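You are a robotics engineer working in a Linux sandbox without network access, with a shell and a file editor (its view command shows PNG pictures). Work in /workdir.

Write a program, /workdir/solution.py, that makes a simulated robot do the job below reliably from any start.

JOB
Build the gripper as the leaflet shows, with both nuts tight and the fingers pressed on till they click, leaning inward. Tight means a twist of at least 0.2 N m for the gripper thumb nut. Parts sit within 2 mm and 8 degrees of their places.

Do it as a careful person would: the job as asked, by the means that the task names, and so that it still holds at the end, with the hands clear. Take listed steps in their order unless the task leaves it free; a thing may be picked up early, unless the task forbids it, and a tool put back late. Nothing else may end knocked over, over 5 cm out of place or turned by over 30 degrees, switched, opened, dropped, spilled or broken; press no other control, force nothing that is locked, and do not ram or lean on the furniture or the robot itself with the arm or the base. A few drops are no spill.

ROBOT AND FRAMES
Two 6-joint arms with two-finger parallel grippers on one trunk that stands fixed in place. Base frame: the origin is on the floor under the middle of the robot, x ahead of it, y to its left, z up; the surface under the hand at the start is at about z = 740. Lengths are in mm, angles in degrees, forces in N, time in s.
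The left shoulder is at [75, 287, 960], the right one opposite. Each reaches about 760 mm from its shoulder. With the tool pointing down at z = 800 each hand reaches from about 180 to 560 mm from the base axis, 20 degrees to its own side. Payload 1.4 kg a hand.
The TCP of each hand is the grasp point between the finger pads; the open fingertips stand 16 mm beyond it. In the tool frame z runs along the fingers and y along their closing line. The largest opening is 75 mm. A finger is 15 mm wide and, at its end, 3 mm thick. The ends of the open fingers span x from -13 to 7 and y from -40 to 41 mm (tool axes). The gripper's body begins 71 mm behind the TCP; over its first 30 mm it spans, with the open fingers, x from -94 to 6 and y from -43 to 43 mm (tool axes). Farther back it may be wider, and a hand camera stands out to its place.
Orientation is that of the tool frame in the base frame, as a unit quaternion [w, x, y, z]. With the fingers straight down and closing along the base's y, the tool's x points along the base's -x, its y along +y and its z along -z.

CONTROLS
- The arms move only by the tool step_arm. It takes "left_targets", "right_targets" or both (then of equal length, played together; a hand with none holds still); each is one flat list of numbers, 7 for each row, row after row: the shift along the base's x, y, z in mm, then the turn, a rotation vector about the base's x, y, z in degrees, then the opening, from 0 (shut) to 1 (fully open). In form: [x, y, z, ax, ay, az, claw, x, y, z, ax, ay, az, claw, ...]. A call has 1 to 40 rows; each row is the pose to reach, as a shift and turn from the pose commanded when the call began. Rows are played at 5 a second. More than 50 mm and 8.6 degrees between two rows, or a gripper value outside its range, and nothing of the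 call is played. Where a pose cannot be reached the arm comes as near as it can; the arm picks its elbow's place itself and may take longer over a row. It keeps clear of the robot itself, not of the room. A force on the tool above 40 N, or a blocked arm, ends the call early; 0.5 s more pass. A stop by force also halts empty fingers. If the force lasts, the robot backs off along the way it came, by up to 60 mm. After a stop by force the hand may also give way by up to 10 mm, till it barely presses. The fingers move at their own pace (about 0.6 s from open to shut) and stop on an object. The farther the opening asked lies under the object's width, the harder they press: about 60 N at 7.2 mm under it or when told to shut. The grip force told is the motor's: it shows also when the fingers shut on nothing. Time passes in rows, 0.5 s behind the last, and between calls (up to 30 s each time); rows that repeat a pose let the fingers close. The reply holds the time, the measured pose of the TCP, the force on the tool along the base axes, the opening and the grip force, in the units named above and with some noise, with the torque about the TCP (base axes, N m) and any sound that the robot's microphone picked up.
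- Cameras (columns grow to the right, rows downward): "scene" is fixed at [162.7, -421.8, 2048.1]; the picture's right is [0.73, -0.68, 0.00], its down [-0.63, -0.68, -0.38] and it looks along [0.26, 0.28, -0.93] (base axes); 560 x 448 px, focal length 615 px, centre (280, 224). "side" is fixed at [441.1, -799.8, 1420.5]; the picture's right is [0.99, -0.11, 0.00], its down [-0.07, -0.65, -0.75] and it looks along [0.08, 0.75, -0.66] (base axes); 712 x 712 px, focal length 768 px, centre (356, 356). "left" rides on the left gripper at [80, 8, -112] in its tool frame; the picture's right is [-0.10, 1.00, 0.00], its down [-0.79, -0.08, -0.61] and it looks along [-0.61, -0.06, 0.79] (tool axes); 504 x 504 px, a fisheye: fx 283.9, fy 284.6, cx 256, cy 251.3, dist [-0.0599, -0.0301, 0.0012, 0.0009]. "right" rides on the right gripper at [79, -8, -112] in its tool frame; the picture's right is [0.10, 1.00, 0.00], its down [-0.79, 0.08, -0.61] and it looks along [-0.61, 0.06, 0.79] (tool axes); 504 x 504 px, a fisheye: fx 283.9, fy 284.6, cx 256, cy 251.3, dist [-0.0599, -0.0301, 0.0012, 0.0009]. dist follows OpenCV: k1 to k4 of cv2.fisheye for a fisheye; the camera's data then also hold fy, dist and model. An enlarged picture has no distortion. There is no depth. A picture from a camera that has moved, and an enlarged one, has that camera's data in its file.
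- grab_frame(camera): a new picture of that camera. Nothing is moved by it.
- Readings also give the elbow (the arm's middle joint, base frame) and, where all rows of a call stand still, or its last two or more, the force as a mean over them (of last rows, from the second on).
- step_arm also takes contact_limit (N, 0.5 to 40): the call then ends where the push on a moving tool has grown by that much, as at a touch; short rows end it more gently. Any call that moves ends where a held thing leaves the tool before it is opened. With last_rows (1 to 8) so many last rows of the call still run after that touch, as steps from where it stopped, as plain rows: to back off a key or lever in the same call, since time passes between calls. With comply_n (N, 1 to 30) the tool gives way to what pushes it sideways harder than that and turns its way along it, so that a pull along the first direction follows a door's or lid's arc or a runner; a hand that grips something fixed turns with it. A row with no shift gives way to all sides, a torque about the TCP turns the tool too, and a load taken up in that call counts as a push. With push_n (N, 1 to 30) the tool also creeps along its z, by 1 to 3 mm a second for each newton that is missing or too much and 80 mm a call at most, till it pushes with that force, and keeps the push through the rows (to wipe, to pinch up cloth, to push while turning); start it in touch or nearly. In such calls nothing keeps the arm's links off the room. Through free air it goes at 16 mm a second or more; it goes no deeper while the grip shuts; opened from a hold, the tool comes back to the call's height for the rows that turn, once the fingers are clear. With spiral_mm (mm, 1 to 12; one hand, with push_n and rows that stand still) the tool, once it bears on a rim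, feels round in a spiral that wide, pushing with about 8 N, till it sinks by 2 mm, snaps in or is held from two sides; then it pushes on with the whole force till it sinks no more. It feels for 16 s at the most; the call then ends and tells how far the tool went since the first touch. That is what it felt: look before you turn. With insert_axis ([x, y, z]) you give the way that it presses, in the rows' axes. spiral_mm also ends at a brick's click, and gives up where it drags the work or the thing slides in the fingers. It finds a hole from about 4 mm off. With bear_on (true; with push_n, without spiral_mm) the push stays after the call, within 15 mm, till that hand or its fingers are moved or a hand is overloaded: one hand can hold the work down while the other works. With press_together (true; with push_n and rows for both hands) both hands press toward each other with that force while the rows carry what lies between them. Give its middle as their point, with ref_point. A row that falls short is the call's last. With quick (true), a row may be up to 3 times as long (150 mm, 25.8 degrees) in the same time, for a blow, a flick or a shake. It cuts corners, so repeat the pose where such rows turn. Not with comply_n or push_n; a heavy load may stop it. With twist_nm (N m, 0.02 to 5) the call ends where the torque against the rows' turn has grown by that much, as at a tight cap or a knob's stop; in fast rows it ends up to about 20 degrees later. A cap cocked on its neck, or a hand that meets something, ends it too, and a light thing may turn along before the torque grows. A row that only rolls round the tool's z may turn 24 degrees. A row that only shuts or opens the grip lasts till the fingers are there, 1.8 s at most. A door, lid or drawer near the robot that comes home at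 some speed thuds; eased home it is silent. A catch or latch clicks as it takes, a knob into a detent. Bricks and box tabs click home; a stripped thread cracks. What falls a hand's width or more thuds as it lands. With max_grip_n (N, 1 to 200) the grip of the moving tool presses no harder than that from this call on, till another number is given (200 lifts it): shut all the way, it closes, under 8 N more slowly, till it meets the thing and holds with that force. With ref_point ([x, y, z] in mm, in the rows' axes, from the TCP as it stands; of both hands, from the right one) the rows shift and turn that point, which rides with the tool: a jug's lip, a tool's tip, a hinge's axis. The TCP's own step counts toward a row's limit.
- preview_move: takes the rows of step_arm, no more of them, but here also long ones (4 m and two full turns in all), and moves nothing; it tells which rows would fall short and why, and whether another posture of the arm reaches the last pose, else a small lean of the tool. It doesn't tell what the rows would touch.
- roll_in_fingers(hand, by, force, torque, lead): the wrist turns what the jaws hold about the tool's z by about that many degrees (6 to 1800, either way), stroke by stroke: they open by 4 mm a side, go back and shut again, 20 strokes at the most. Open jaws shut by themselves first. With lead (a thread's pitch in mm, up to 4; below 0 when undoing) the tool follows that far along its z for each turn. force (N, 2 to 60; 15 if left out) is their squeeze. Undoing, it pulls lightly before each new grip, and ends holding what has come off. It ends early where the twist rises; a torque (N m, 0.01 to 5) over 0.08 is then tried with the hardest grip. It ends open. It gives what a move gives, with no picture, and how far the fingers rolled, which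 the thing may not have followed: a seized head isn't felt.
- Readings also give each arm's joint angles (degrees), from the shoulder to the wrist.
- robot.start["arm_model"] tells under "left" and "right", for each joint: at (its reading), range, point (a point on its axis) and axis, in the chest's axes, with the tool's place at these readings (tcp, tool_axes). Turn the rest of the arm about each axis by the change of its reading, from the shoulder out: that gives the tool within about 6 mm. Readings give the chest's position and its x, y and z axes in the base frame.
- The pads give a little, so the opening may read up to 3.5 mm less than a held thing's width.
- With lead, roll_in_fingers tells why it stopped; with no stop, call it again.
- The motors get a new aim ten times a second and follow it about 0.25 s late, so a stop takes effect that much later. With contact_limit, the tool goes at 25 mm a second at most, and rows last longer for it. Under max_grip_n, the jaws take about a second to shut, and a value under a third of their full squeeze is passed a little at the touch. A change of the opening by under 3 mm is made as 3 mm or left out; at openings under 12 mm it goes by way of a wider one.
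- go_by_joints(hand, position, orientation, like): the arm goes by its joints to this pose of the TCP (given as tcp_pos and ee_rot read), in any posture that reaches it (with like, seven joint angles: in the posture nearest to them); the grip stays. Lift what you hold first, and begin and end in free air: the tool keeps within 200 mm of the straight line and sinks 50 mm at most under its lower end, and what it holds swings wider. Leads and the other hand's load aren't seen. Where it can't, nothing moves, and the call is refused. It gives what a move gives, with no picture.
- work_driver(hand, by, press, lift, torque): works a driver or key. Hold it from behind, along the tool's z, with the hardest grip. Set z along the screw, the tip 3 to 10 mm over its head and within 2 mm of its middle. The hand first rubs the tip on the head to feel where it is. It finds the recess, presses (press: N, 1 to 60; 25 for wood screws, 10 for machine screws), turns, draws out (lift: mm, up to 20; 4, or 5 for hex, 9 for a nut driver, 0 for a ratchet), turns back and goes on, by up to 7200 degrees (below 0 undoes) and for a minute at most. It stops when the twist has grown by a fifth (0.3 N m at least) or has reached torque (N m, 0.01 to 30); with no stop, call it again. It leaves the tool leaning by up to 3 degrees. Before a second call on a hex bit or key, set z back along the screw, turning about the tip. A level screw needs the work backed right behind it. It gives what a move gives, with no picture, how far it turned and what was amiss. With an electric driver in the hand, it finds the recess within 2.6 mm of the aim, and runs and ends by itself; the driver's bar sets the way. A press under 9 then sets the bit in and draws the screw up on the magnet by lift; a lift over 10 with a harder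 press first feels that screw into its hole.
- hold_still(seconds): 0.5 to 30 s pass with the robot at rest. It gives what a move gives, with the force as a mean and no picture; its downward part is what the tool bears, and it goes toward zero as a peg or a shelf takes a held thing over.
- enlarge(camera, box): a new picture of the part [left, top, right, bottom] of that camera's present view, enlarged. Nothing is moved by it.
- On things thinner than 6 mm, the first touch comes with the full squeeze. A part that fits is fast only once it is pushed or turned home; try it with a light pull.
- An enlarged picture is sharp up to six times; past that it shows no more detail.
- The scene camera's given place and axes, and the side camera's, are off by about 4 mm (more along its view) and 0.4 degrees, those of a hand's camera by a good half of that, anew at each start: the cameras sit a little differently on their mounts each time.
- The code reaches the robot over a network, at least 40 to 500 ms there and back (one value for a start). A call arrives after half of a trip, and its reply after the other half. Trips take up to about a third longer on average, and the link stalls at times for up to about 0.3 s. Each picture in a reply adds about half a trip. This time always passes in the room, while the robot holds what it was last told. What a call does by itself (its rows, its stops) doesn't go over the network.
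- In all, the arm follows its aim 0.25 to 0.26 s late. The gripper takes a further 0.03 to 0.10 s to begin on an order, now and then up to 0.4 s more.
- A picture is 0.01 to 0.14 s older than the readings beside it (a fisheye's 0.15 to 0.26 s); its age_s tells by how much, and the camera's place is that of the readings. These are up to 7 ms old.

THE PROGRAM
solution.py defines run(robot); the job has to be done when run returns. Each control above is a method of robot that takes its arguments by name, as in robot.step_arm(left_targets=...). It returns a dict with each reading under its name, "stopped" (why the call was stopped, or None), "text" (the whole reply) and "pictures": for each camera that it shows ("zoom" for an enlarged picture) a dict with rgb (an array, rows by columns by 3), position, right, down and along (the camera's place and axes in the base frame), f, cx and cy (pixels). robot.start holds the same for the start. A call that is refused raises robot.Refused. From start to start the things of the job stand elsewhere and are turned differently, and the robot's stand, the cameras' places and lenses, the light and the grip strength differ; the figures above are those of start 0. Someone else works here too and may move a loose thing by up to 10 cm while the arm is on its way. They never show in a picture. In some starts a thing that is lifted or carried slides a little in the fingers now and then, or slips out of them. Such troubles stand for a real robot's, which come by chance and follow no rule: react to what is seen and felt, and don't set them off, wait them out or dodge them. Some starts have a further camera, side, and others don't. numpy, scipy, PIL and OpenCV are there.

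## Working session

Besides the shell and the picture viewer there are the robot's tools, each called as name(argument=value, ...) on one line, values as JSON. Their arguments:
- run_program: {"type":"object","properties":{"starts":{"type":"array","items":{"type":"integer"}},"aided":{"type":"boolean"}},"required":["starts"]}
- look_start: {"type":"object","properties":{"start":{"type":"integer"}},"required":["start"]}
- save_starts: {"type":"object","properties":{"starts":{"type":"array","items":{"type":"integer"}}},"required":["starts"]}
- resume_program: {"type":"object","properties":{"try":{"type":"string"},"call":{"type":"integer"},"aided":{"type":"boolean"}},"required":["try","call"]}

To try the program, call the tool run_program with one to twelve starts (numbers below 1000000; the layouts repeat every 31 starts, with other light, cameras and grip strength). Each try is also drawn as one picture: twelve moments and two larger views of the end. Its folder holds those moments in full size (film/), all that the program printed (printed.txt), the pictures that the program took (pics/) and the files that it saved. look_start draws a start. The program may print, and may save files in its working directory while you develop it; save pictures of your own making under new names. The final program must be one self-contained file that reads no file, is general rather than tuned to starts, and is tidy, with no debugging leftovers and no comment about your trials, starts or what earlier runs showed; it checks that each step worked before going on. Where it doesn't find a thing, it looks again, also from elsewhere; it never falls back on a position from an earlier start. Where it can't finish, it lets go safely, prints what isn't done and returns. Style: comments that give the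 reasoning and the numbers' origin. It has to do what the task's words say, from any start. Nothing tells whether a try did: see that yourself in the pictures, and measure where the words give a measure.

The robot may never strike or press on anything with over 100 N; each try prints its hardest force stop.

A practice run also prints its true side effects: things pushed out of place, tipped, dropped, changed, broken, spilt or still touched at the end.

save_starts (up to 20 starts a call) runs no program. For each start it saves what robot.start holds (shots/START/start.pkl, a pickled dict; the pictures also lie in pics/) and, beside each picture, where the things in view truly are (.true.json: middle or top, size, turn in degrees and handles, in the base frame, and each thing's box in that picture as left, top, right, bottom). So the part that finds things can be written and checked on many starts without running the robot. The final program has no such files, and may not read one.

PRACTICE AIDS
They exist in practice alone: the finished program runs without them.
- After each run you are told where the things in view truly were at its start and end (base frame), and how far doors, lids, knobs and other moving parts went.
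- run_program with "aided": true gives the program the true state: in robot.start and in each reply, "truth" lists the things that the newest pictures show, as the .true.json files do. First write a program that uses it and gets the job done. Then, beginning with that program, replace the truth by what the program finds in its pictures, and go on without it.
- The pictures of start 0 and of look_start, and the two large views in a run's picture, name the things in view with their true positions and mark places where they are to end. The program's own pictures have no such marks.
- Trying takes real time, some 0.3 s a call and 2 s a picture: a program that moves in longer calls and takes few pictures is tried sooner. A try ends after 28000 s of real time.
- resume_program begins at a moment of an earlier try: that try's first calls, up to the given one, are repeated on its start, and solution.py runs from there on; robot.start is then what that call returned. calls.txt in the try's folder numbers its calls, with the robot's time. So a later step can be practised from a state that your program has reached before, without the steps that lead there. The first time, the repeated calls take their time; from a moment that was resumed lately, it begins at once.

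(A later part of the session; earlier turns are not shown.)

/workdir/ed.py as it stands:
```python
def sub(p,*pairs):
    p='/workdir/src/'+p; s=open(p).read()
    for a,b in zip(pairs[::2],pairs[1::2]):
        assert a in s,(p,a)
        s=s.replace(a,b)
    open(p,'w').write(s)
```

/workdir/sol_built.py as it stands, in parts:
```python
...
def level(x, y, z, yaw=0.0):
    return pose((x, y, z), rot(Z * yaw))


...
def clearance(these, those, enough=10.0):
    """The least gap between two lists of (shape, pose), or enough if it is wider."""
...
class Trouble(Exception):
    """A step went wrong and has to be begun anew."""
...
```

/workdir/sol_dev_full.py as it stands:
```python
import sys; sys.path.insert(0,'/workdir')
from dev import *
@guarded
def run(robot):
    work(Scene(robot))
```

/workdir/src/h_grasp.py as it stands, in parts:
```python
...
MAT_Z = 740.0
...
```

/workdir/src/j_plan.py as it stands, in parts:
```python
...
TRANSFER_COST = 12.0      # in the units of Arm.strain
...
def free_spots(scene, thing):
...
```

```bash
cd /workdir; cat src/j_plan.py src/h_grasp.py
```

```text
from i_scene import *
# ---------------------------------------------------------------------------------------------
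# Planning: which hand takes a part how, and where it is put down on the way if it has to be
# regripped, turned over or passed to the other hand
# ---------------------------------------------------------------------------------------------
TRANSFER_COST = 12.0      # in the units of Arm.strain
SPOTS = [(x, side * y) for side in (1, -1) for x, y in ((340, 190), (310, 280), (345, 350))] \
    + [(450, 0)]
HAND_CORNERS = np.vstack([apply(place, shape.corners) for shape, place in hand_shapes(np.eye(4), 0)])
ON_JAW = np.arange(len(HAND_CORNERS)) < len(HAND_CORNERS) - len(PALM.corners) - len(CAMERA_ARM.corners)
HAND_BULK = np.array([*product((-94, -43, 8), (-50, 0, 50), (-62, -105)), *product((-26, 6), (-25, 25), [-20]),
                      *product((-94, -10), (-34, 34), (-150, -200)), *product((45, 104), (-24, 24), (-102, -137))])


def lowest(tools, openings):
    """The height of the hand's lowest corner, and of its lowest corner behind the jaws' ends."""
    up = tools[..., 2, :3]
    heights = up @ HAND_CORNERS.T - np.abs(up[..., 1:2]) * np.asarray(openings)[..., None] / 2 * ON_JAW
    heights = heights + tools[..., 2, 3:]
    return heights.min(-1), heights[..., HAND_CORNERS[:, 2] < -40].min(-1)


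def grazes(scene, thing, tools):
    """A quick test for many tool poses: whether the hand's bulk comes near the boxes round the
    other things, which are entered in a map of heights with cells of 10 mm."""
    heights, origin = np.zeros((100, 160)), np.array([0, -800])
    for other in scene.things:
        if other is not thing and other.parent is not thing:
            corners = apply(other.pose, other.shape.corners)
            (x0, y0), (x1, y1) = (np.clip((p[:2] - origin) // 10, 0, 160).astype(int)
                                  for p in (corners.min(0) - 15, corners.max(0) + 25))
            heights[x0:x1, y0:y1] = np.maximum(heights[x0:x1, y0:y1], corners[:, 2].max() + 15)
    x, y, z = np.moveaxis(tools[..., :3, :3] @ HAND_BULK.T + tools[..., :3, 3:], -2, 0)
    cells = [np.clip((p - first) // 10, 0, count - 1).astype(int)
             for p, first, count in zip((x, y), origin, heights.shape)]
    return (z < heights[cells[0], cells[1]]).any(-1)


def tilt_of(tools):
    return np.degrees(np.arccos(np.clip(-tools[..., 2, 2], -1, 1)))


def way_out(tool):
    """Up, as nearly as the jaws can go without rubbing on what lies between them."""
    return unit(Z - tool[:3, 1] * tool[2, 1])


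def posture_costs(arm, tools, widths, floor, rise, most_tilt=62):
    """What it costs to grip at these tool poses and to rise from there; inf where it can't be done."""
    costs = np.full(tools.shape[:-2], np.inf)
    ends, backs = lowest(tools, np.minimum(widths + 8, MOST_OPENING))
    tilts = tilt_of(tools)
    fine = (ends > floor + 0.9) & (backs > floor + 5) & (tilts < most_tilt + 0.5)
    raised = tools[fine]
    raised[:, 2, 3] += rise
    offsets = arm.offsets
    costs[fine] = (np.maximum(arm.strain(tools[fine], offsets), arm.strain(raised, offsets))
                   + tilts[fine] / 15 + np.maximum(floor + 2.2 - ends[fine], 0)
                   + np.maximum(floor + 12 - backs[fine], 0) / 3)
    return costs


def best_opening(tool, width, obstacles):
    """The opening that leaves the most room to both the part and its neighbours, and that room."""
    room, margin = -np.inf, None
    for trial in np.minimum((8, 5.5, 3.5, 2.5), (MOST_OPENING - width) / 2):
        if min(trial, 6) > room:
            left = min(trial, clearance(hand_shapes(tool, width + 2 * trial), obstacles, 6))
            # Nothing else may get between the jaws, such as the rim of a tray.
            closing = [jaw for off in np.arange(0.7, trial, 2) for jaw in hand_shapes(tool, width + 2 * off)[:2]]
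            if left > 0 and clearance(closing, obstacles, 0.1) < 0:
                left = 0
            room, margin = max((room, margin), (left, trial), key=lambda pair: pair[0])
    return width + 2 * margin, room


def crowding(tool, width, obstacles):
    room = best_opening(tool, width, obstacles)[1]
    return np.inf if room < 0.8 else 1.5 * max(4.5 - room, 0) + 4 * max(2 - room, 0)


class Transfer:
    """One pick and place. alike is the turn that makes the thing's pose the one meant here; goal
    is the number of the goal that is reached, or None if the thing is only laid down, at place."""

    def __init__(self, thing, arm, alike, grasp, width, pinch, goal, place, cost):
        self.thing, self.arm, self.alike, self.grasp, self.width = thing, arm, alike, grasp, width
        self.pinch, self.axis = pinch
        self.goal, self.place, self.cost = goal, place, cost


def free_spots(scene, thing):
    room = Shape([cylinder(0, 0, 2 * max(thing.shape.radius, 45) + 20, 0, 60)], pitch=10)
    others = scene.obstacles(thing, *scene.children(thing))
    spots = [p for p in SPOTS if clearance([(room, level(*p, MAT_Z))], others, 1) > 0]
    if not spots:
        raise Trouble(f"there is no room on the mat for the {thing.name}")
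    return spots


def waypoints(scene, thing, finishing):
    """For each arm and grasp: the least cost of going on by way of a free spot on the mat, and the
    pose in which the part is then let go. finishing is the cost of going straight to the goal."""
    kind = thing.kind
    grasps, widths, costs, _, _, beside = kind.grasps
    spots = free_spots(scene, thing)
    rests = kind.rests[:1 if scene.children(thing) else None]
    places = np.array([level(*spot, MAT_Z, yaw) @ rest
                       for spot in spots for rest in rests for yaw in range(0, 360, 15)])
    tools = places[:, None] @ grasps
    taking = np.array([posture_costs(arm, tools, widths, MAT_Z, 30) for arm in scene.arms])
    # Where the jaws reach under the part, it is let go up to 5 mm over the mat.
    ends, backs = lowest(tools, np.minimum(widths + 8, MOST_OPENING))
    drops = np.clip(np.maximum(MAT_Z + 2.2 - ends, MAT_Z + 6 - backs), 0, 5)
    tools[..., 2, 3] += drops
    laying = np.array([posture_costs(arm, tools, widths, MAT_Z, 30) for arm in scene.arms]) + drops
    # A round part on its side might roll away.
    laying += 15 * kind.is_round * (np.abs(places[:, 2, 2:3]) < 0.9)
    is_barred = np.isfinite(np.minimum(taking, laying)).any(0)
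    is_barred[is_barred] = grazes(scene, thing, tools[is_barred])
    taking[:, is_barred] = laying[:, is_barred] = np.inf
    # A part that is let go 10 or 20 degrees off its rest drops onto it. The hand can lean only
    # some 40 degrees near the mat, so some can't be turned over otherwise.
    choices = np.c_[np.arange(len(grasps)), beside]
    onward = np.full(finishing.shape, np.inf)
    for _ in range(3):
        rest_of_way = (taking + (costs + np.minimum(finishing, onward))[:, None]).min((0, 2))
        total = laying + rest_of_way[:, None] + TRANSFER_COST
        tipped = total.min(1)[:, choices] + [0, 8, 8, 25, 25]
        onward = tipped.min(2)
    used = choices[np.arange(len(grasps)), tipped.argmin(2)]
    where = np.take_along_axis(total.argmin(1), used, 1)
    return onward, tools[where, used] @ np.linalg.inv(grasps)


def plan(scene, thing, goals, rise):
    """The first transfer of the cheapest way to one of the goals, which are entered from rise mm
    above. None if there is no way."""
    kind, arms = thing.kind, scene.arms
    grasps, widths, costs, pinches, firm, _ = kind.grasps
    picks, puts = (thing.pose @ kind.alike)[:, None] @ grasps, np.array(goals)[:, None] @ grasps
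    floor = scene.floor(apply(thing.pose, thing.shape.middle))
    picking = np.array([posture_costs(arm, picks, widths, floor, 25) for arm in arms]) + costs
    putting = np.array([posture_costs(arm, puts, widths, MAT_Z, rise + 15, kind.tilt) for arm in arms])
    putting += np.where(firm, tilt_of(puts) / 8, np.inf)
    known = {}

    def checked(costs_of_arms, tools, which, grasp):
        """Adds the cost of nearness to other things, which takes time, and so only when asked."""
        key = (id(tools), which, grasp)
        if key in known:
            return True
        others = scene.obstacles(thing, *(scene.children(thing) if tools is puts else []))
        known[key] = crowding(tools[which, grasp], widths[grasp], others)
        costs_of_arms[:, which, grasp] += known[key]
        return False

    def cheapest(onward):
        while True:
            total = picking.min(1) + np.minimum(putting.min(1), onward)
            arm, grasp = np.unravel_index(total.argmin(), total.shape)
            if not np.isfinite(total[arm, grasp]):
                return None
            source, goal = picking[arm, :, grasp].argmin(), putting[arm, :, grasp].argmin()
            if putting[arm, goal, grasp] > onward[arm, grasp]:
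                goal = None
            if checked(picking, picks, source, grasp) and (goal is None or checked(putting, puts, goal, grasp)):
                return total[arm, grasp], arm, source, grasp, goal

    best, places = cheapest(np.full((2, len(grasps)), np.inf)), None
    if best is None or best[0] > TRANSFER_COST + 4:
        for arm, goal, grasp in np.argwhere(putting < putting.min() + 8)[:400]:
            checked(putting, puts, goal, grasp)
        onward, places = waypoints(scene, thing, putting.min(1))
        best = cheapest(onward)
    if best is None:
        return None
    cost, arm, source, grasp, goal = best
    return Transfer(thing, arms[arm], kind.alike[source], grasps[grasp], widths[grasp], pinches[grasp], goal,
                    places[arm, grasp] if goal is None else goals[goal], cost)


def within_reach(arm, tool):
    """The pose, drawn toward the shoulder as far as the elbow needs."""
    for _ in range(30):
        if arm.chain.inverse(tool)[1] - max(arm.offsets[2], 0) > 17:
            break
        tool = shifted(tool, 5 * unit((arm.chain.shoulder - tool[:3, 3]) * [1, 1, 0]))
    return tool


def travel(scene, arm, tool, opening=None, pace=1.0):
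    """From free air to free air: up no higher than needed, so that a part that slips falls gently,
    over by the joints, and down."""
    held = scene.children(arm)
    load = [part for thing in held for part in scene.shapes_of(thing, thing.local)]
    obstacles = scene.obstacles(*held, *(part for thing in held for part in scene.children(thing)))
    tops = [apply(place, shape.corners)[:, 2].max() for shape, place in obstacles]
    width = max(arm.width, opening or 0)

    def room(at, enough):
        shapes = hand_shapes(at, width) + [(shape, at @ place) for shape, place in load]
        low = min(apply(place, shape.corners)[:, 2].min() for shape, place in shapes)
        near = [obstacle for obstacle, top in zip(obstacles, tops) if top > low - enough]
        return min(low - MAT_Z - TRAY_FLOOR, clearance(shapes, near, enough))

    if arm.is_adrift:
        arm.renew_aim()
    start, least, best = arm.pose, 15.0, None
    lower, upper = sorted((start[2, 3], tool[2, 3]))
    for height in (lower, *(upper + 20 * np.arange(10))):
        ends = [within_reach(arm, shifted(p, Z * max(height - p[2, 3], 0))) for p in (start, tool)]
        first, last = (arm.joints_for(p) for p in ends)
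        count = int(max(norm(gap(*ends)[:3]) / 12, np.abs(last - first).max() / 5)) + 2
        # At speed the tool strays some 8 mm from its path, and a held part may tip by as much; near
        # the ends it is slow and may have less room.
        lack = 0.0
        for share in sorted(np.linspace(0, 1, count + 1)[1:-1], key=lambda s: abs(s - 0.5)):
            need = min(24 if held else 16, 7 + 3 * count * min(share, 1 - share))
            lack = max(lack, need - room(arm.links(first + (last - first) * share)[-1], need))
            if lack > least:
                break
        else:
            least, best = max(lack - 1, 0), (first, last, count)
        if lack == 0:
            break
    if best is None:
        raise Trouble(f"there is no free way for the {arm.hand} hand")
    note("way", least)
    first, last, count = best
    goal = arm.joints_for(tool)
    easing = [first + (last - first) * s for s in (0.5 / count, 1 - 0.5 / count)]
    # A heavy load hangs some 25 mm under the aim, so the aim keeps its lead.
    lead = (arm.aim - arm.q) * (arm.load > 0)
    arm.play(lead + [first, first, *easing, last, last, (last + goal) / 2, goal], opening, pace, rest=1)


from g_arm import *
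# ---------------------------------------------------------------------------------------------
# How each part can be held, how it can lie, and which of its poses look and fit alike
# ---------------------------------------------------------------------------------------------
MAT_Z = 740.0
LEANS = (0, 4, -4, 7, -7, 10, -10)


def turns(count, flip=False):
    about_z = [level(0, 0, 0, 360 * k / count) for k in range(count)]
    return about_z + [p @ pose(Z * flip, rot(X * 180)) for p in about_z if flip]


class Kind:
    """A kind of part. Each hold is (point between two faces, closing axis, width, depths that the
    jaws' ends may reach beyond that point, leans of the closing axis, cost). force is the grip in N,
    tilt the most that the tool may be off the upright when the part is built in. The lesser holds
    are off its middle or weak, and only serve to move it."""

    def __init__(self, name, alike, weight_at, force, tilt, holds, lesser=(), mass=0.0):
        self.name, self.shape, self.alike, self.mass = name, SHAPES[name], np.array(alike), mass
        self.weight_at, self.force, self.tilt = np.array(weight_at, float), force, tilt
        self.holds, self.firm = holds + list(lesser), len(holds)
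        self.is_round = len(alike) >= 16
        self._grasps = self._rests = None

    @property
    def grasps(self):
        """Tool poses in the part's frame, with their widths, costs, pinched points, firmness, and
        for each the grasps that come 10 and 20 degrees further round (itself where there is none)."""
        if self._grasps is None:
            found, numbers = [], {}
            for hold, (point, axis, width, depths, leans, cost) in enumerate(self.holds):
                first = -Z if abs(axis @ Z) < 0.5 else X
                for side, depth, lean, step in product((1, -1), depths, leans, range(36)):
                    along = rot(axis * 10 * step) @ first
                    turn = np.c_[np.cross(side * axis, along), side * axis, along]
                    straight = pose(point - turn @ [PAD_X, 0, JAW_END - depth], turn)
                    # With a lean, the higher jaw still has to reach that depth.
                    deeper = width / 2 * abs(np.tan(np.radians(lean)))
                    tool = turned(straight, turn[:, 0] * lean, np.array(point, float))
                    tool = shifted(tool, tool[:3, 2] * deeper)
                    if clearance(hand_shapes(straight, width + 7), [(self.shape, np.eye(4))], 2) >= 1.5:
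                        numbers[hold, side, depth, lean, step] = len(found)
                        found.append((tool, width, cost + abs(lean) / 2 + depths.index(depth),
                                      (point, axis), hold < self.firm))
            beside = [[numbers.get((*key[:4], (key[4] + by) % 36), number) for by in (-1, 1, -2, 2)]
                      for key, number in numbers.items()]
            self._grasps = [np.array(column, float) for column in zip(*found)] + [np.array(beside)]
        return self._grasps

    @property
    def rests(self):
        """The poses in which it lies still on z = 0, with its weight over the origin; upright first."""
        if self._rests is None:
            corners, self._rests = self.shape.corners, []
            downs = [-Z, Z] + ([X] if self.is_round else list(Solid(corners).normals))
            for down in downs:
                lie = Rotation.align_vectors([-Z], [down])[0].as_matrix()
                points = (corners - self.weight_at) @ lie.T
                foot = points[points[:, 2] < points[:, 2].min() + 0.05, :2]
                rolls = self.is_round and down is X
                if not rolls and (np.linalg.matrix_rank(foot - foot[0], 0.1) < 2
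                                  or ConvexHull(foot).equations[:, 2].max() > 0.12 * points[:, 2].min()):
                    continue
                known = [(rest @ self.alike)[:, 2, :3] for rest in self._rests]
                if not any((ups @ lie[2]).max() > 0.999 for ups in known):
                    self._rests.append(pose(-lie @ self.weight_at - Z * points[:, 2].min(), lie))
        return self._rests


BETWEEN_TEETH = rot(Z * 11.25) @ Y
KINDS = {kind.name: kind for kind in (
    Kind("body", turns(1), (0, 0, 22), 60, 35,
         [((0, 0, 26), Y, 58, (9, 5), LEANS, 0)], mass=0.85),
    Kind("servo", turns(1), (0, 0, 18), 30, 20,
         [((0, 0, 31), Y, 20, (3.5,), (0,), 0), ((0, 0, 31), X, 40, (3.5,), (0,), 3)],
         [((0, 0, 19), Y, 20, (5,), (0,), 2), ((0, 0, 19), X, 40, (5,), (0,), 3)]),
    Kind("spacer", turns(24, 12), (0, 0, 6), 25, 20,
         [((0, 0, 6), Y, 16, (3.5, 2), (0,), 0)], [((0, 0, 8), Y, 16, (2,), (0,), 3), ((0, 0, 6), Z, 12, (5,), (0,), 6)]),
    Kind("frame", turns(2), (0, 0, 7), 40, 20,
         [((0, 0, 10), Y, 58, (6, 2), LEANS, 0)],
         [((0, y, 13), Y, 6.6, (4.5,), LEANS, 2) for y in (-25.7, 25.7)]),
    Kind("pinion", turns(16, 10), (0, 0, 5), 25, 20,
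         [((0, 0, 5), BETWEEN_TEETH, 26.5, (2.5, 1), (0,), 0)]),
    Kind("slider", turns(1), (-13, 10, 8), 30, 20,
         [((0, 0, 25), Y, 12, (4.5,), (0,), 0), ((0, 0, 25), X, 10.8, (4.5,), (0,), 0)],
         [((0, 7, 5), Y, 30, (2.5,), (0,), 4), ((-22, 18, 5), Z, 10, (2,), (0,), 4)]),
    Kind("cover", turns(2), (0, 0, 2.9), 40, 10,
         [((0, 0, 2.9), Y, 58, (1.6,), LEANS[:3], 0)],
         [((0, 0, 2.9), Y, 58, (1.6,), LEANS[3:], 0)]
         + [((x, y, 2.9), Y, 21.5, (4, 1.6), LEANS, 2) for x in (-26.8, 26.8) for y in (-18.25, 18.25)]),
    Kind("nut", turns(24), (0, 0, 8), 30, 1,
         [((0, 0, 9), Y, 25.3, (4.5,), (0,), 0)], [((0, 0, 9), Y, 25.3, (1.5,), (0,), 3)]),
    Kind("finger", turns(1), (-3, 0, 22), 50, 20,
         [((-5, 0, 28), Y, 20, (8,), (0,), 0)],
         [((-8, 0, 47), X, 6, (8, 4.5), (0,), 1), ((0, 0, 10), X, 18, (5,), (0,), 3),
          ((-5, 0, 28), Y, 20, (4,), (0,), 2), ((-8, 0, 50), Y, 14, (0.5,), (0,), 4),
          ((-7, 0, 28.5), Z, 57, (4, 1), (0,), 8)]),
    Kind("tip", turns(2), (0, 0, 14), 40, 20,
         [((0, 0, 16), Y, 21, (8, 4), (0,), 0), ((0, 0, 16), X, 13, (8, 4), (0,), 3)],
         [((0, 0, z), axis, width, (2,), (0,), 3) for z in (7, 19) for axis, width in ((Y, 21), (X, 13))]
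         + [((0, 0, 13), Z, 26, (3,), (0,), 6)]),
)}
```

```bash
cd /workdir; cat src/k_skill.py; cat dev.py; cat build.py; cat src/header.txt
```

```text
from j_plan import *
# ---------------------------------------------------------------------------------------------
# Skills: look, pick up, put down, fit in
# ---------------------------------------------------------------------------------------------
LEAST_QUALITY = 0.42      # a part that is there gets 0.46 or more, bare ground under 0.3
HARDEST_GRIP = 200
SLIDING = ("slider", "finger", "tip")
PINION_RADIUS = 12.0      # of its pitch circle
# Where an opening may be, in mm from where it is seen: along the camera's view, and across it.
TRIALS = np.array(list(product(np.linspace(-3, 3, 31), repeat=2)))


def in_axes(place, matrix):
    """A 6 x 6 matrix that is given in the axes of that pose, in the room's axes."""
    axes = carried(pose(turn=place[:3, :3]))
    return axes @ matrix @ axes.T


def corners_of(thing, grow=0.0):
    shape = thing.shape
    return apply(thing.pose, shape.middle + (shape.half + grow) * list(product((-1, 1), repeat=3)))


def doubt_between(scene, arm, thing):
    """One sigma in mm of where the thing is, as the hand's camera sees it."""
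    rates = scene.relation(arm.camera, thing)[1][:3]
    return float(np.sqrt(np.linalg.eigvalsh(rates @ scene.belief.cov @ rates.T)[-1]))


def park(scene, arm):
    """Out to its own side, clear of the other arm's work and of the scene camera's view."""
    if norm(gap(arm.pose, arm.parked)[:3]) > 40:
        travel(scene, arm, arm.parked)


def spot(scene, arm, thing, stray=None, least=0.3):
    """Measures a thing that lies loose."""
    margin = min(3 * doubt_between(scene, arm, thing), 40) + (6 if stray is None else 16)
    picture = arm.zoom(corners_of(thing, margin))
    if not scene.measure(arm.camera, [picture], thing, scene.children(thing), stray, least):
        thing.distrust()
        raise NotSeen(f"the {thing.name} isn't where it was")


def check_grip(scene, arm, thing, picture=None):
    """Measures how the thing lies in the jaws. It can only have slid along the pads."""
    slide = thing.in_own_axes(in_axes(arm.pose, doubts(3, 0.05, 3, 0.3, 6, 0.3)), arm.pose[:3, 3])
    picture = picture or arm.zoom(corners_of(thing, 8))
    if not scene.measure(arm.camera, [picture], thing, stray=slide):
        raise NotSeen(f"the {thing.name} isn't seen in the jaws")


def grip(scene, transfer):
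    arm, thing = transfer.arm, transfer.thing
    park(scene, arm.other)

    def tool():
        return thing.pose @ transfer.alike @ transfer.grasp

    opening = best_opening(tool(), transfer.width, scene.obstacles(thing))[0]
    out = way_out(tool())
    beside = corners_of(thing)[:, 2].max() - lowest(tool(), opening)[0]
    travel(scene, arm, within_reach(arm, shifted(tool(), out * (beside + 22))), opening)
    spot(scene, arm, thing, thing.sliding(6, 8), LEAST_QUALITY)
    # A pitch of the tool lowers one jaw, the more so the wider they are apart.
    margin, give = (opening - transfer.width) / 2, min(3, 70 / transfer.width)
    for height in (beside + 5, 6)[:1 + (beside > 12)]:
        arm.approach(tool(), height, margin / 4, out, give)
        spot(scene, arm, thing)
    arm.approach(tool(), 3, 0.7, out, give)
    if arm.lower(tool(), 11, way=out, give=give):
        is_short = arm.miss(tool(), out)[0] > 1.5
        arm.ease()
        if is_short:
            thing.distrust()
            raise Trouble(f"the jaws didn't get down beside the {thing.name}")
    arm.settle()
    arm.shut(thing.kind.force)
    # The pads square the thing up and centre it; of a lean they may take out any share.
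    held = thing.pose @ transfer.alike
    tool_now = arm.pose
    pinch, axis = apply(held, transfer.pinch), held[:3, :3] @ transfer.axis
    axis = axis * np.sign(axis @ tool_now[:3, 1])
    squaring = np.degrees(np.cross(axis, tool_now[:3, 1])) @ tool_now[:3, :3]
    lean = abs(squaring[0])
    if not -4.5 < arm.width - transfer.width < 1.4 + 0.4 * lean:
        thing.distrust()
        raise Trouble(f"the jaws shut to {arm.width:.1f} mm on the {thing.name}")
    held = turned(held, tool_now[:3, :3] @ (squaring * [0.5, 0, 1]), pinch)
    held = shifted(held, tool_now[:3, 1] * ((tool_now[:3, 3] - pinch) @ tool_now[:3, 1]))
    to_thing = carried(pose(pinch - held[:3, 3], tool_now[:3, :3]))
    thing.hand_over(arm, held, to_thing @ np.diag([1, 0, 1, 0.3, 1, 0]) @ np.linalg.inv(to_thing),
                    to_thing @ doubts(0.25, 0.15, 0.25, 0.4 + lean / 2, 1.0, 0.4) @ to_thing.T)
    arm.held_width, arm.load, arm.point = arm.width, thing.kind.mass, thing.local[:3, 3]


def lift(scene, arm, thing):
    """Straight up till it is free, also of the body's studs."""
    for _ in range(4):
        rise(arm, 30)
        check_grip(scene, arm, thing)
        if thing is scene.body or clearance([(thing.shape, thing.pose)], [(scene.body.shape, scene.body.pose)]) > 4:
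            break


def rise(arm, by):
    start = arm.pose
    out = way_out(start)
    # A rising tool is drawn some 3 mm toward the shoulder, so the first steps are steered.
    for height in (4, 10, 18):
        if height < by:
            tool = shifted(start, out * height)
            arm.nudge(tool, arm.miss(tool, out)[0], out, give=1)
    arm.glide(within_reach(arm, shifted(start, out * by)))


def let_go(arm, opening, height):
    arm.open(opening)
    rise(arm, height)


def release(scene, arm, thing, parent, place, kept, doubt):
    """Lets go of the thing, which comes to rest at that place, and rises clear of it."""
    opening = best_opening(arm.pose, arm.held_width + 1, scene.obstacles(thing))[0]
    beside = corners_of(thing)[:, 2].max() - lowest(arm.pose, opening)[0]
    thing.hand_over(parent, place, kept, doubt)
    let_go(arm, opening, beside + 20)


def resting(thing, place, floor):
    """The pose in which a thing that is let go at this place comes to lie."""
    kind = thing.kind
    ups = np.vstack([(rest @ kind.alike)[:, 2, :3] for rest in kind.rests])
    up = place[:3, :3] @ ups[(ups @ place[2, :3]).argmax()]
    corners = apply(place, thing.shape.corners)
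    foot = corners[corners[:, 2] < corners[:, 2].min() + 0.5].mean(0)
    place = turned(place, unit(np.cross(up, Z)) * angle_between(up, Z), foot)
    return shifted(place, Z * (floor - apply(place, thing.shape.corners)[:, 2].min()))


def set_down(scene, arm, thing, place):
    """On the mat."""
    def tool():
        held = place @ inv(thing.local)
        ends, backs = lowest(held, arm.width + 8)
        under = min(apply(place, thing.shape.corners)[:, 2].min(), ends - 1, backs - 4)
        return shifted(held, Z * (MAT_Z - under))

    travel(scene, arm, shifted(tool(), Z * 25), pace=0.8)
    check_grip(scene, arm, thing)
    arm.approach(tool(), 6, 1.5)
    if not arm.lower(shifted(tool(), 1.5 * Z), 9, play=1):
        arm.lower(shifted(tool(), -6 * Z), 4.5, play=1)
    arm.ease()
    lies = resting(thing, thing.pose, MAT_Z)
    release(scene, arm, thing, None, lies, np.diag([1, 1, 0, 0, 0, 1]), doubts(1, 1, 0.05, 0.05, 0.05, 2))
    spot(scene, arm, thing, thing.sliding(5, 10), LEAST_QUALITY)


def put_aside(scene, arm, thing):
    """On a free spot of the mat, by feel alone: it may not lie in the jaws as it is thought to."""
    lift_by = top_of_body(scene) + 15 - corners_of(thing)[:, 2].min()
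    if thing is not scene.body and norm((thing.pose - scene.body.pose)[:2, 3]) < 170 and lift_by > 0:
        rise(arm, lift_by)
    here = arm.pose
    under = here[2, 3] - min(apply(thing.pose, thing.shape.corners)[:, 2].min(), lowest(here, arm.width + 8)[0])
    tools = np.array([level(*spot, MAT_Z + under, yaw) @ pose(turn=here[:3, :3])
                      for spot in free_spots(scene, thing) for yaw in range(-180, 180, 20)])
    costs = (arm.strain(tools) + 100 * grazes(scene, thing, tools)
             + [norm(gap(here, tool) * [1, 1, 0, 2, 2, 2]) / 100 for tool in tools])
    tool = tools[costs.argmin()]
    travel(scene, arm, shifted(tool, Z * 35), pace=0.8)
    arm.lower(shifted(tool, -5 * Z), 8, 3, 1.5)
    arm.ease()


def top_of_body(scene):
    return max(corners_of(t)[:, 2].max() for t in (scene.body, *scene.children(scene.body)))


def survey_body(scene, arm):
    """Measures all that is built so far, and then each part that can still move."""
    body = scene.body
    parts = scene.children(body)
    picture = arm.zoom(np.vstack([apply(t.pose, t.shape.corners) for t in (body, *parts)]))
    if not scene.measure(arm.camera, [picture], body, parts, body.sliding(5, 5), LEAST_QUALITY, loose=0.05):
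        body.lose()
        raise NotSeen("the body isn't where it was")
    is_open = all(part.name != "cover" for part in parts)
    for part in parts:
        if part.name in SLIDING or part.name == "pinion" and is_open:
            # A slider that lies bare in its guide gets a quality of 0.57 or more.
            fit = scene.measure(arm.camera, [picture], part, stray=running(scene, part, 2),
                                least=0.5 if is_open else 0.3, loose=0.05)
            if not fit and is_open and part.name == "slider" and fit.count > 150:
                part.lose()
                raise NotSeen("a slider has left its guide")


def running(scene, part, mm):
    """The doubt of a built-in part when the sliders may have run along their guide by so much."""
    way = np.r_[scene.body.pose[:3, 0] @ part.pose[:3, :3] * (part.name in SLIDING), 0, 0,
                np.degrees(1 / PINION_RADIUS) * (part.name == "pinion")]
    return mm ** 2 * np.outer(way, way)


def sight(scene, arm, thing, seat, mouth):
    """Measures the held thing and its mate in one picture. mouth is where they meet."""
    body, mate = scene.body, seat.mate
    points = np.vstack([corners_of(thing, 4), mouth + 26 * np.array(list(product((-1, 1), repeat=3)))])
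    picture = arm.zoom(points)
    check_grip(scene, arm, thing, picture)
    if thing.name == "frame":
        # It hides all of the body but its near end and the stud's top, which shows through the hole.
        ends = [apply(body.pose, [[side * STUD_X, 0, 88], [side * 76, 0, 8]]) for side in (1, -1)]
        picture = arm.zoom(min(ends, key=lambda end: norm(end - arm.camera.pose[:3, 3])))
        scene.measure(arm.camera, [picture], thing)
    scene.measure(arm.camera, [picture], body, scene.children(body), loose=0.1 * (mate is not body))
    if mate is not body:
        mate.blur(running(scene, mate, 0.3))
        scene.measure(arm.camera, [picture], mate)
    if thing.name == "slider":
        pinion = seat.built("pinion")
        scene.measure(arm.camera, [picture], pinion, stray=running(scene, pinion, 0.7))


def line_up(scene, arm, thing, seat):
    """Brings the held thing just over its mate."""
    def tool(height):
        return shifted(seat.pose @ inv(thing.local), Z * height)

    # From beside the seat the held thing hides little, and two lines of sight give the height.
    entry, aside = seat.entry, unit(tool(0)[:3, 1] * [1, 1, 0])
    aside = min((aside, -aside), key=lambda way: arm.strain(shifted(tool(entry + 30), 55 * way)))
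    over = max(top_of_body(scene) - seat.pose[2, 3], entry) + 24
    travel(scene, arm, within_reach(arm, shifted(tool(over), 55 * aside)), pace=0.8)
    survey_body(scene, arm)
    check_grip(scene, arm, thing)
    arm.glide(tool(over))
    for height, within in ((16, 1.5), (7, 0.8)):
        arm.approach(tool(entry - 2), height, within)
        sight(scene, arm, thing, seat, seat.pose[:3, 3] + Z * entry)
    arm.approach(tool(entry - 2), 4.5, 0.5)


def height_after_touch(scene, arm, thing, seat):
    """Looks how far the held thing is over its seat. A touch may have shifted it and the body."""
    thing.blur(thing.in_own_axes(in_axes(arm.pose, doubts(0.4, 0.05, 0.8, 0.3, 1.5, 0.3)), arm.pose[:3, 3]))
    scene.body.blur(scene.body.sliding(0.3, 0.3))
    sight(scene, arm, thing, seat, thing.pose[:3, 3])
    note("touched", thing.name, gap(seat.pose, thing.pose))
    return seat.miss(thing)[2]


def sink(arm, by):
    """Down by so much, or as far as a light push takes it, where the mate guides the held thing."""
    inside = shifted(arm.pose, -Z * by)
    if not arm.lower(shifted(inside, 2 * Z), 10, 3.5, 0.5, give=0):
        arm.lower(shifted(inside, -4 * Z), 5, play=0.5, give=0)


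def slip_in(scene, arm, thing, seat, free):
    """Lowers the lined-up thing with a light push till it is deep enough; the push stays. Where it
    catches it is wiggled. A part that bears on another can't be steered, so if that is no use it is
    lifted a little and tried where the opening is then likeliest."""
    view = thing.pose[:3, 3] - arm.camera.pose[:3, 3]
    axes = unit(np.array([view * [1, 1, 0], np.cross(Z, view)]))
    height, expected, odds = seat.entry, np.zeros(2), np.ones(len(TRIALS))
    for number in range(6):
        trial = TRIALS[np.argmax(odds * np.exp(-0.5 * np.sum(((TRIALS - expected) / [1.1, 0.7]) ** 2, 1)))]
        place = turned(seat.pose, Z * 0.5 * (number > 2) * (-1) ** number, seat.pose[:3, 3])
        tool = shifted(place @ inv(thing.local), trial @ axes + Z * height)
        if number:
            arm.relax(free)
            arm.back_off(tool, 2.5)
            arm.approach(tool, 2, 0.4, give=1.5)
        is_in = not arm.lower(shifted(tool, -min(3.5, height) * Z), 6.5, give=1.5)
        for wiggles in range(3):
            if is_in:
                sink(arm, seat.miss(thing)[2])
            height = height_after_touch(scene, arm, thing, seat)
            # A loose fit that jams in the jaws near its end drops home once it is let go.
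            may_drop = not seat.push and seat.guides(thing) and height < min(10, seat.entry - 6)
            if height < seat.enough or may_drop and number + wiggles:
                return True
            miss = seat.miss(thing)
            sunk = arm.wiggle()
            note("wiggled", thing.name, sunk, seat.miss(thing))
            is_in = sunk > 2
            if not is_in:
                break
        odds *= 1 - 0.8 * np.exp(-np.sum((TRIALS - axes @ miss) ** 2, 1) / 0.6)
        # If it seems to bear on its mate too low, it is nearer to the camera than it seems.
        if -3 < height - seat.entry < 2:
            expected[0] = 0.7 * (height - seat.entry + 0.4) * (view @ axes[0]) / view[2]
    return False


def fit_in(scene, arm, thing, seat):
    """Tells the lead of the joints' aim at which the hand bears on nothing."""
    for _ in range(3):
        if not seat.guides(thing):
            line_up(scene, arm, thing, seat)
        free = arm.lead
        if slip_in(scene, arm, thing, seat, free):
            return free
        arm.relax(free)
        rise(arm, seat.entry + 20 - seat.miss(thing)[2])
    raise Trouble(f"the {thing.name} doesn't go in")


def press_home(arm, most, has_clicked):
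    """Pushes harder and harder, keeping the tool upright, till it clicks or most N are reached."""
    start = arm.pose
    arm.shut(HARDEST_GRIP)
    for _ in range(25):
        was_home = has_clicked()
        arm.nudge(start, 4)
        note("press", arm.force[2], gap(start, arm.pose), arm.width)
        if was_home or arm.force[2] > most:
            break


def note(*words):
    pass
"""Development harness: logging, overlays, checkpoints."""
import sys, os, time, pickle, traceback
os.environ.setdefault('OMP_NUM_THREADS','1'); os.environ.setdefault('OPENBLAS_NUM_THREADS','1')
sys.path.insert(0,'/workdir/src'); sys.path.insert(0,'/workdir')
import importlib, glob
MODS=[importlib.import_module(os.path.basename(f)[:-3]) for f in sorted(glob.glob('/workdir/src/[a-z]_*.py'))]
globals().update({k:v for k,v in vars(MODS[-1]).items() if not k.startswith('__')})
import truth as TR
cv2.setNumThreads(1)
np.set_printoptions(precision=2,suppress=True,linewidth=200)
STATE={'calls':0,'t0':time.time(),'pic':0,'time':0,'truth':None,'log':None}
def fmt(w):
    if isinstance(w,(float,np.floating)): return '%.2f'%w
    if isinstance(w,np.ndarray): return '['+' '.join('%.2f'%v for v in w.ravel())+']'
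    return str(w)
def note(*words):
    if STATE['log'] is None: STATE['log']=open('log.txt','a')
    STATE['log'].write('%d t%.0f r%.0f '%(STATE['calls'],STATE['time'],time.time()-STATE['t0'])+' '.join(map(fmt,words))+'\n'); STATE['log'].flush()
for m in MODS: m.note=note
class Proxy:
    def __init__(s,robot): s.__dict__['robot']=robot; s.__dict__['start']=robot.start; s.__dict__['Refused']=robot.Refused
    def __getattr__(s,name):
        f=getattr(s.robot,name)
        def call(**k):
            if STATE['calls']>=STATE.get('cap',3000): raise RuntimeError('call cap')
            r=f(**k); STATE['calls']+=1; STATE['time']=r.get('time_s',STATE['time'])
            if r.get('truth'): STATE['truth']=r['truth']
            if name in('step_arm','hold_still'):
                for line in r['text'].split('\n'):
                    if not line.startswith(("stops so far","left_","right_","chest",'time_s','stopped','left joints allow','right joints allow')) and line.strip(): note('  TEXT',line[:260])
            if r.get('stopped'): note('  STOP',r['stopped'])
            return r
        return call
def overlay(picture,where,parts,screens,name,label=''):
    im=cv2.cvtColor(picture.rgb,cv2.COLOR_RGB2BGR).copy(); e=Edges(picture,where,parts,screens)
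    if len(e):
        px,_=e.project(where); sure=e.match(where,1.3)[2]
        for p,s in zip(px,sure): cv2.circle(im,tuple(int(round(v*4)) for v in p),4,(0,255,0) if s>0.3 else (255,0,255),-1,cv2.LINE_AA,2)
    cv2.putText(im,label,(4,im.shape[0]-8),0,0.6,(0,255,255),2)
    os.makedirs('ov',exist_ok=True); cv2.imwrite('ov/%s.jpg'%name,im)
_measure=Scene.measure
def measure(self,camera,pictures,thing,company=(),stray=None,*a,**k):
    before=inv(camera.pose)@thing.pose@pose(thing.shape.middle); t=time.process_time()
    fit=_measure(self,camera,pictures,thing,company,stray,*a,**k)
    after=inv(camera.pose)@thing.pose@pose(thing.shape.middle); STATE['pic']+=1; seems=self.relation(camera,thing)[0]
    R=camera.pose[:3,:3]; g=gap(before,after); g=np.r_[R@g[:3],R@g[3:]]
    rates=self.relation(camera,thing)[1]; Rt=thing.pose[:3,:3]; sd=np.sqrt(np.diag(Rt@rates[:3]@self.belief.cov@rates[:3].T@Rt.T))
    note('  m%d'%STATE['pic'],thing.name,'+%d'%len(company),'held' if isinstance(thing.parent,Arm) else '', 'q %.2f n %d'%(fit.quality,fit.count)+('' if fit else ' NONE'),'d',g,'sd',sd,'sw %.1f%%'%(100*self.belief.mean[thing.swell][0]),'cpu %.1f'%(time.process_time()-t))
    to=inv(camera.pose); parts=[(t.shape,inv(after)@to@t.pose) for t in (thing,*company)]
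    screens=[(t.shape,to@t.pose) for t in self.things if t is not thing and t not in company]
    if isinstance(camera.parent,Arm): screens+=[(s,to@p) for s,p in hand_shapes(camera.parent.pose,camera.parent.width)[:-1]]
    overlay(pictures[0],seems,parts,[(sh,seems@inv(after)@p) for sh,p in screens],'%04d'%STATE['pic'],'%d %s %s'%(STATE['pic'],thing.name,'%.2f'%fit.quality if fit else 'NONE'))
    return fit
Scene.measure=measure
_play=Arm.play
def play(self,*a,**k):
    p_before=self.pressed; p0=self.pose; aim0=self.chain.forward(self.aim)
    try: return _play(self,*a,**k)
    finally:
        with open('joints.txt','a') as f: f.write('%d %d %.2f '%(STATE['calls'],self.side,STATE['time'])+' '.join('%.3f'%v for v in (*self.q,*self.aim,*self.reply[self.hand+'_wrist_force'],*self.reply[self.hand+'_wrist_torque']))+'\n')
        if STATE.get('verbose',True):
            p=self.pose; note('    ',self.hand[0],'at',p[:3,3],'moved',gap(p0,p),'aim+',gap(aim0,self.chain.forward(self.aim))[:3],'lead',gap(self.chain.forward(self.q),self.chain.forward(self.aim))[:3],'p %.1f'%p_before,'w %.1f'%self.width,'F',np.array(self.reply[self.hand+'_wrist_force']),'T',np.array(self.reply[self.hand+'_wrist_torque']))
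Arm.play=play
class Pick(pickle.Pickler):
    def persistent_id(s,o):
        if isinstance(o,Proxy): return 'robot'
        if isinstance(o,Kind): return 'kind:'+o.name
        if isinstance(o,Shape):
            for n,sh in SHAPES.items():
                if sh is o: return 'shape:'+n
def checkpoint(obj,label=''):
    os.makedirs('ck',exist_ok=True)
    with open('ck/%05d.pkl'%STATE['calls'],'wb') as f: Pick(f).dump((obj,{k:STATE[k] for k in('calls','pic','time')}))
    note('CHECKPOINT',STATE['calls'],label)
def restore(robot,run,call):
    class Un(pickle.Unpickler):
        def persistent_load(s,p):
            return robot if p=='robot' else KINDS[p[5:]] if p.startswith('kind:') else SHAPES[p[6:]]
    obj,st=Un(open('/workdir/runs/%s/ck/%05d.pkl'%(run,call),'rb')).load(); STATE.update(st); return obj
def layout_of(robot):
    """Which of the saved layouts this start is (by the arms' start poses)."""
    best=[]
    for t in robot.start['truth']:
        if t['name']=='gripper body': c=np.array(t['centre'])
    for s in range(31):
        b=[t for t in TR.all_truth(s) if t['name']=='gripper body'][0]; best.append(norm(np.array(b['centre'])-c)+abs(wrap(b['yaw']-[t for t in robot.start['truth'] if t['name']=='gripper body'][0]['yaw'])))
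    return int(np.argmin(best))
def true_gap(thing):
    """Nearest true thing of that name against the belief."""
    best=None
    for t in STATE['truth'] or []:
        if TR.NAMES.get(t['name'])==thing.name:
            d=norm(np.array(t['centre'])-apply(thing.pose,thing.shape.middle))
            if best is None or d<best[0]: best=(d,t)
    if best: note('  TRUTH',thing.name,best[1]['centre'],'yaw',best[1]['yaw'],'tilt',best[1]['tilt'],'z',best[1]['foot_top_z'],'belief',apply(thing.pose,thing.shape.middle),'yaw',yaw_of(thing.pose),'tilt',angle_between(thing.pose[:3,2],Z))
def mark(scene,label): checkpoint(scene,label)
for m in MODS: m.mark=mark
def aided_scene(robot):
    sc=Scene(robot); s=layout_of(robot); note('layout',s)
    TR.fill(sc,TR.all_truth(s),0.6,1.0); return sc
def named(sc,name,parent=False): return [t for t in sc.things if t.name==name and (parent is False or t.parent is parent)]
def guarded(f):
    def run(robot):
        try: f(Proxy(robot))
        except Exception as e:
            note('EXC',traceback.format_exc()); print(repr(e)[:200])
        note('END'); print('calls',STATE['calls'],'real %.0f'%(time.time()-STATE['t0']),'cpu %.0f'%time.process_time())
    return run
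"""Joins src/ into one self-contained file, without the development hooks."""
import glob, re, sys, ast
HEAD = open('/workdir/src/header.txt').read()
parts = []
for f in sorted(glob.glob('/workdir/src/[a-z]_*.py')):
    s = open(f).read()
    s = re.sub(r'^from [a-z]_\w+ import \*\n', '', s)
    s = re.sub(r'\n\ndef (note|mark)\(.*\):\n    pass\n?', '', s)
    s = re.sub(r'^ +(note|mark)\(.*\)\n', '', s, flags=re.M)
    parts.append(s.strip('\n'))
text = HEAD + '\n\n\n'.join(parts) + '\n\n\ndef run(robot):\n    work(Scene(robot))\n'
text = re.sub(r'\n{4,}', '\n\n\n', text)
text = text.replace('def work(scene, first=0):', 'def work(scene):').replace('list(enumerate(steps))[first:]', 'enumerate(steps)')
ast.parse(text)
assert not re.search(r'\b(note|mark)\(', text)
open(sys.argv[1], 'w').write(text)
print(len(text.splitlines()), 'lines; longest', max(map(len, text.splitlines())))
"""Builds the rack-and-pinion gripper of the leaflet with two soft arms.

The arms' readings are off by millimetres and degrees, while the parts fit within half a millimetre.
So all fine work goes by the hand's camera: a model of each part is fitted to the edges in enlarged
pictures, and one Kalman filter ties together the arms' flaws, the cameras' mounts and the parts'
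places. The body is set where both hands reach it. Each part is then gripped (and regripped on the
mat if need be), lined up with its mate in one picture, lowered with a light push, and looked at in
its seat. After any trouble the hands are cleared, all things are looked for anew, and the step is
begun again.
"""
```

```bash
cd /workdir; cp -r src src_bak7; python - <<'E'
from ed import sub
sub('j_plan.py','''SPOTS = [(x, side * y) for side in (1, -1) for x, y in ((340, 190), (310, 280), (345, 350))] \\
    + [(450, 0)]
''','''# Places on the mat between the robot and the trays, the handiest first.
SPOTS = [(450, 0)] + [(x, side * y) for x, y in ((340, 190), (310, 280), (345, 350), (295, 200), (300, 390))
                      for side in (1, -1)]
''','''    spots = [p for p in SPOTS if clearance([(room, level(*p, MAT_Z))], others, 1) > 0]
    if not spots:
        raise Trouble(f"there is no room on the mat for the {thing.name}")
    return spots
''','''    return [p for p in SPOTS if clearance([(room, level(*p, MAT_Z))], others, 1) > 0][:7]
''','''    if best is None or best[0] > TRANSFER_COST + 4:
''','''    if (best is None or best[0] > TRANSFER_COST + 4) and free_spots(scene, thing):
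''')
sub('k_skill.py','''                      for spot in free_spots(scene, thing) for yaw in range(-180, 180, 20)])
''','''                      for spot in free_spots(scene, thing) for yaw in range(-180, 180, 20)])
    if not len(tools):
        raise Trouble(f"there is no room on the mat for the {thing.name}")
''')
E
ls runs | tail -15; cat src/i_scene.py
```

```text
031_start1007
031_start1008
032_start1008
033_start1008
034_start1008
035_start1009
035_start1010
035_start1012
035_start1013
035_start1014
035_start1016
036_start1009
036_start1010
036_start1012
036_start1013
from h_grasp import *
# ---------------------------------------------------------------------------------------------
# The things on the table, and how they are measured with a camera
# ---------------------------------------------------------------------------------------------
KIT = {"body": 1, "servo": 1, "spacer": 2, "frame": 1, "pinion": 1, "slider": 2, "cover": 1, "nut": 2,
       "finger": 2, "tip": 2}
TRAY_FLOOR = 4.0
RIM = Shape([box(-120, 120, -125, 125, 0, 12)], [box(-116, 116, -121, 121, -1, 13)], pitch=4)
# In the right tray the cover lies on two rails, 8 mm over the floor.
RAILS_Y, RAILS_HIGH = 72.0, 8.0
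RAILS = Shape([box(x - 3, x + 3, RAILS_Y - 27, RAILS_Y + 27, 4, 4 + RAILS_HIGH) for x in (-50, 50)], pitch=4)
# Room kept free round the leaflet, which leans back 30 degrees behind the trays, and the robot's stand.
KEEP_OUT = [(Shape([Solid([[x, y, z] for x, z in ((688, 740), (900, 740), (900, 1105))
                           for y in (-600, 600)])], pitch=60), np.eye(4)),
            (Shape([box(-100, STAND_X, -600, 600, 700, STAND_Z)], pitch=60), np.eye(4))]
WALL = Shape([box(0, 900, 0, 50, 0, 600)], pitch=60)


class NotSeen(Trouble):
    pass


class Thing(Frame):
    """A part or a tray. Its parent is None (it lies loose), an arm, or the body it is built into."""

    def __init__(self, belief, name):
        super().__init__(belief, None, np.eye(4), np.eye(6))
        self.name, self.shape, self.kind = name, SHAPES[name], KINDS.get(name)
        self.is_lost = True
        # Blur and shading shift its outline by some 0.2 mm, alike in picture after picture. So it
        # looks nearer or farther than it is by a share, which is an unknown too.
        self.swell_doubt = doubts(0.2 / self.shape.half.mean())
        self.swell = belief.add(self.swell_doubt)

    def hand_over(self, *arguments):
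        super().hand_over(*arguments)
        self.belief.fade(self.swell, 0.6, (1 - 0.6 ** 2) * self.swell_doubt)

    def sliding(self, mm, degrees):
        """The doubt of a thing that lies flat: it may be shifted and turned, but not tipped."""
        is_spinning = self.kind and self.kind.is_round and self.name != "pinion"
        axes = carried(pose(turn=self.pose[:3, :3].T))
        doubt = axes @ doubts(mm, mm, 0.05, 0.05, 0.05, degrees) @ axes.T
        return doubt * np.outer(*[[1, 1, 1, 1, 1, 0.001 if is_spinning else 1]] * 2) + 1e-6 * np.eye(6)

    def lay(self, place, mm, degrees):
        self.put(None, place, np.eye(6))
        self.put(None, place, self.sliding(mm, degrees))
        self.is_lost = False

    def lose(self):
        self.put(None, self.pose, np.eye(6))
        self.is_lost = True

    def distrust(self):
        """A loose thing is to be looked for anew; one that is built in can't have gone far."""
        if self.parent is None:
            self.lose()


class Scene:
    def __init__(self, robot):
        self.robot, self.belief = robot, Belief()
        self.arms = [Arm(robot, hand, self.belief) for hand in ("left", "right")]
        self.arms[0].other, self.arms[1].other = self.arms[::-1]
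        self.onlookers = [Onlooker(robot, name, self.belief)
                          for name in ("scene", "side") if name in robot.start["pictures"]]
        self.trays = [Thing(self.belief, "tray") for _ in range(2)]
        self.middle = None      # the y halfway between the trays, as they stand at first
        self.kit = [Thing(self.belief, name) for name, count in KIT.items() for _ in range(count)]
        self.body, self.seats = self.kit[0], {}

    @property
    def things(self):
        """The parts whose places are known."""
        return [thing for thing in self.kit if not thing.is_lost]

    @property
    def lost(self):
        return [thing for thing in self.kit if thing.is_lost]

    def children(self, parent):
        return [thing for thing in self.things if thing.parent is parent]

    def shapes_of(self, thing, place):
        """A thing and what is built into it as a list of (shape, pose), were it at that place."""
        return [(thing.shape, place)] + [(t.shape, place @ t.local) for t in self.children(thing)]

    @property
    def fixtures(self):
        """A wall stands 600 mm to the left of the trays' middle."""
        return KEEP_OUT + [(WALL, level(0, self.middle + 585, MAT_Z))]

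    def floor(self, point, name=None):
        """The height of what a loose thing lies on there."""
        if name == "cover" and norm(apply(inv(self.trays[1].pose), point)[:2] - [0, RAILS_Y]) < 30:
            return MAT_Z + TRAY_FLOOR + RAILS_HIGH
        for tray in self.trays:
            if np.all(np.abs(apply(inv(tray.pose), point)[:2]) < tray.shape.half[:2]):
                return MAT_Z + TRAY_FLOOR
        return MAT_Z

    def obstacles(self, *but):
        things = [thing for thing in self.kit if not thing.is_lost or thing is self.body]
        return ([(thing.shape, thing.pose) for thing in things if thing not in but]
                + [(RIM, tray.pose) for tray in self.trays] + [(RAILS, self.trays[1].pose)] + self.fixtures)

    def relation(self, camera, thing):
        """The pose in which the thing's middle seems to lie in the camera's frame, and its rates."""
        at = thing.pose @ pose(thing.shape.middle)
        where, rates = inv(camera.pose) @ at, thing.rates(at) - camera.rates(at)
        rates[:3, thing.swell] = (where[:3, 3] @ where[:3, :3])[:, None]
        return shifted(where, where[:3, 3] * self.belief.mean[thing.swell]), rates

    def measure(self, camera, pictures, thing, company=(), stray=None, least=0.3, loose=0.0):
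        """Fits a thing, with others that keep their places to it within loose mm, and learns from
        that. stray is the doubt of a jump that it may have made. The fit is false if it is poor."""
        where, rates = self.relation(camera, thing)
        to_middle = inv(thing.pose @ pose(thing.shape.middle))
        parts = [(t.shape, to_middle @ t.pose) for t in (thing, *company)]
        screens = [(t.shape, t.pose) for t in self.things if t is not thing and t not in company]
        arm = camera.parent
        if arm:
            # Squeezed pads give, so the jaws then stand wider apart than they read.
            screens += hand_shapes(arm.pose, arm.width + 3 * bool(arm.held_width))[:-1]
        screens = [(shape, where @ to_middle @ place) for shape, place in screens]
        # The shapes are true to about 0.12 mm, which a small thing turns into much doubt about its
        # distance and its angles.
        error = 0.12 + loose
        size = max(norm(apply(place, shape.middle)) + shape.radius for shape, place in parts)
        view = unit(inv(where)[:3, 3])
        noise = block_diag(error ** 2 * (np.eye(3) + np.outer(view, view) * (norm(where[:3, 3]) / size / 2) ** 2),
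                           np.degrees(error / size) ** 2 * np.eye(3))
        doubt = rates @ self.belief.cov @ rates.T + noise
        fit = locate(pictures, where, parts, screens, doubt, np.zeros(3))
        jumped = False
        if stray is not None:
            wider = doubt + rates[:, thing.span] @ stray @ rates[:, thing.span].T
            other = locate(pictures, where, parts, screens, wider, np.zeros(3))
            jumped = other.quality > fit.quality + 0.03 + 3 / max(other.count, 1)
            fit = other if jumped else fit
        fit.is_accepted = fit.quality >= least and fit.count >= 12
        if fit:
            if jumped:
                thing.blur(stray)
            self.belief.learn(lambda: self.relation(camera, thing), noise, fit)
        return fit

    def calibrate_mount(self, arm):
        """Finds how the hand's camera sits, from the ends of the open jaws in its pictures."""
        ends = Frame(self.belief, arm, pose(JAW_POINT), 1e-9 * np.eye(6))
        ends.shape, ends.swell = Shape([box(-1, 1, -1, 1, -1, 1)]), self.belief.add(doubts(0.001))
        jaws = [(shape, pose(Y * side * arm.width / 2 - JAW_POINT)) for side, shape in JAW_OUTLINES.items()]
        pictures = [arm.zoom(apply(arm.pose, [[0, side * arm.width / 2, z] for z in (0, 20)])) for side in (-1, 1)]
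        where, rates = self.relation(arm.camera, ends)
        noise = doubts(0.1, 0.1, 0.15, 0.3, 0.3, 0.3)
        doubt = rates @ self.belief.cov @ rates.T + noise
        # One jaw alone tells little of the distance, so the search begins at several.
        fits = [locate(pictures, shifted(where, mm * unit(where[:3, 3])), jaws, [], doubt, np.zeros(3))
                for mm in (-8, -4, 0, 4, 8)]
        fit = max(fits, key=lambda fit: fit.quality)
        note("MOUNT", arm.hand, [round(f.quality, 2) for f in fits], gap(np.eye(4), inv(where) @ fit.where))
        arm.is_calibrated = fit.quality > 0.62
        if arm.is_calibrated:
            self.belief.learn(lambda: self.relation(arm.camera, ends), noise, fit)


def note(*words):
    pass
```

View /workdir/start0/pics/000_scene.png

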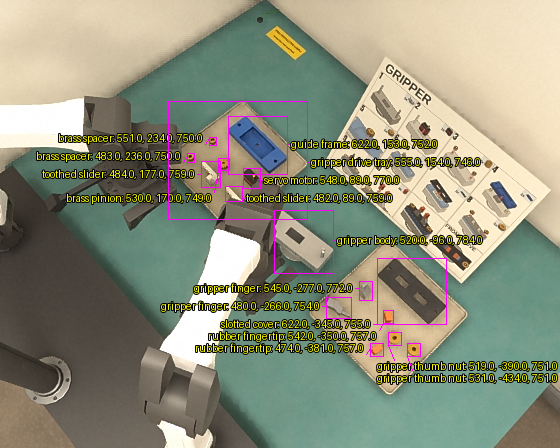

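```bash
cd /workdir; cp sol_dev_full.py solution.py; python build.py sol_built.py; python -c "import sol_built"
```

```text
2838 lines; longest 122
```

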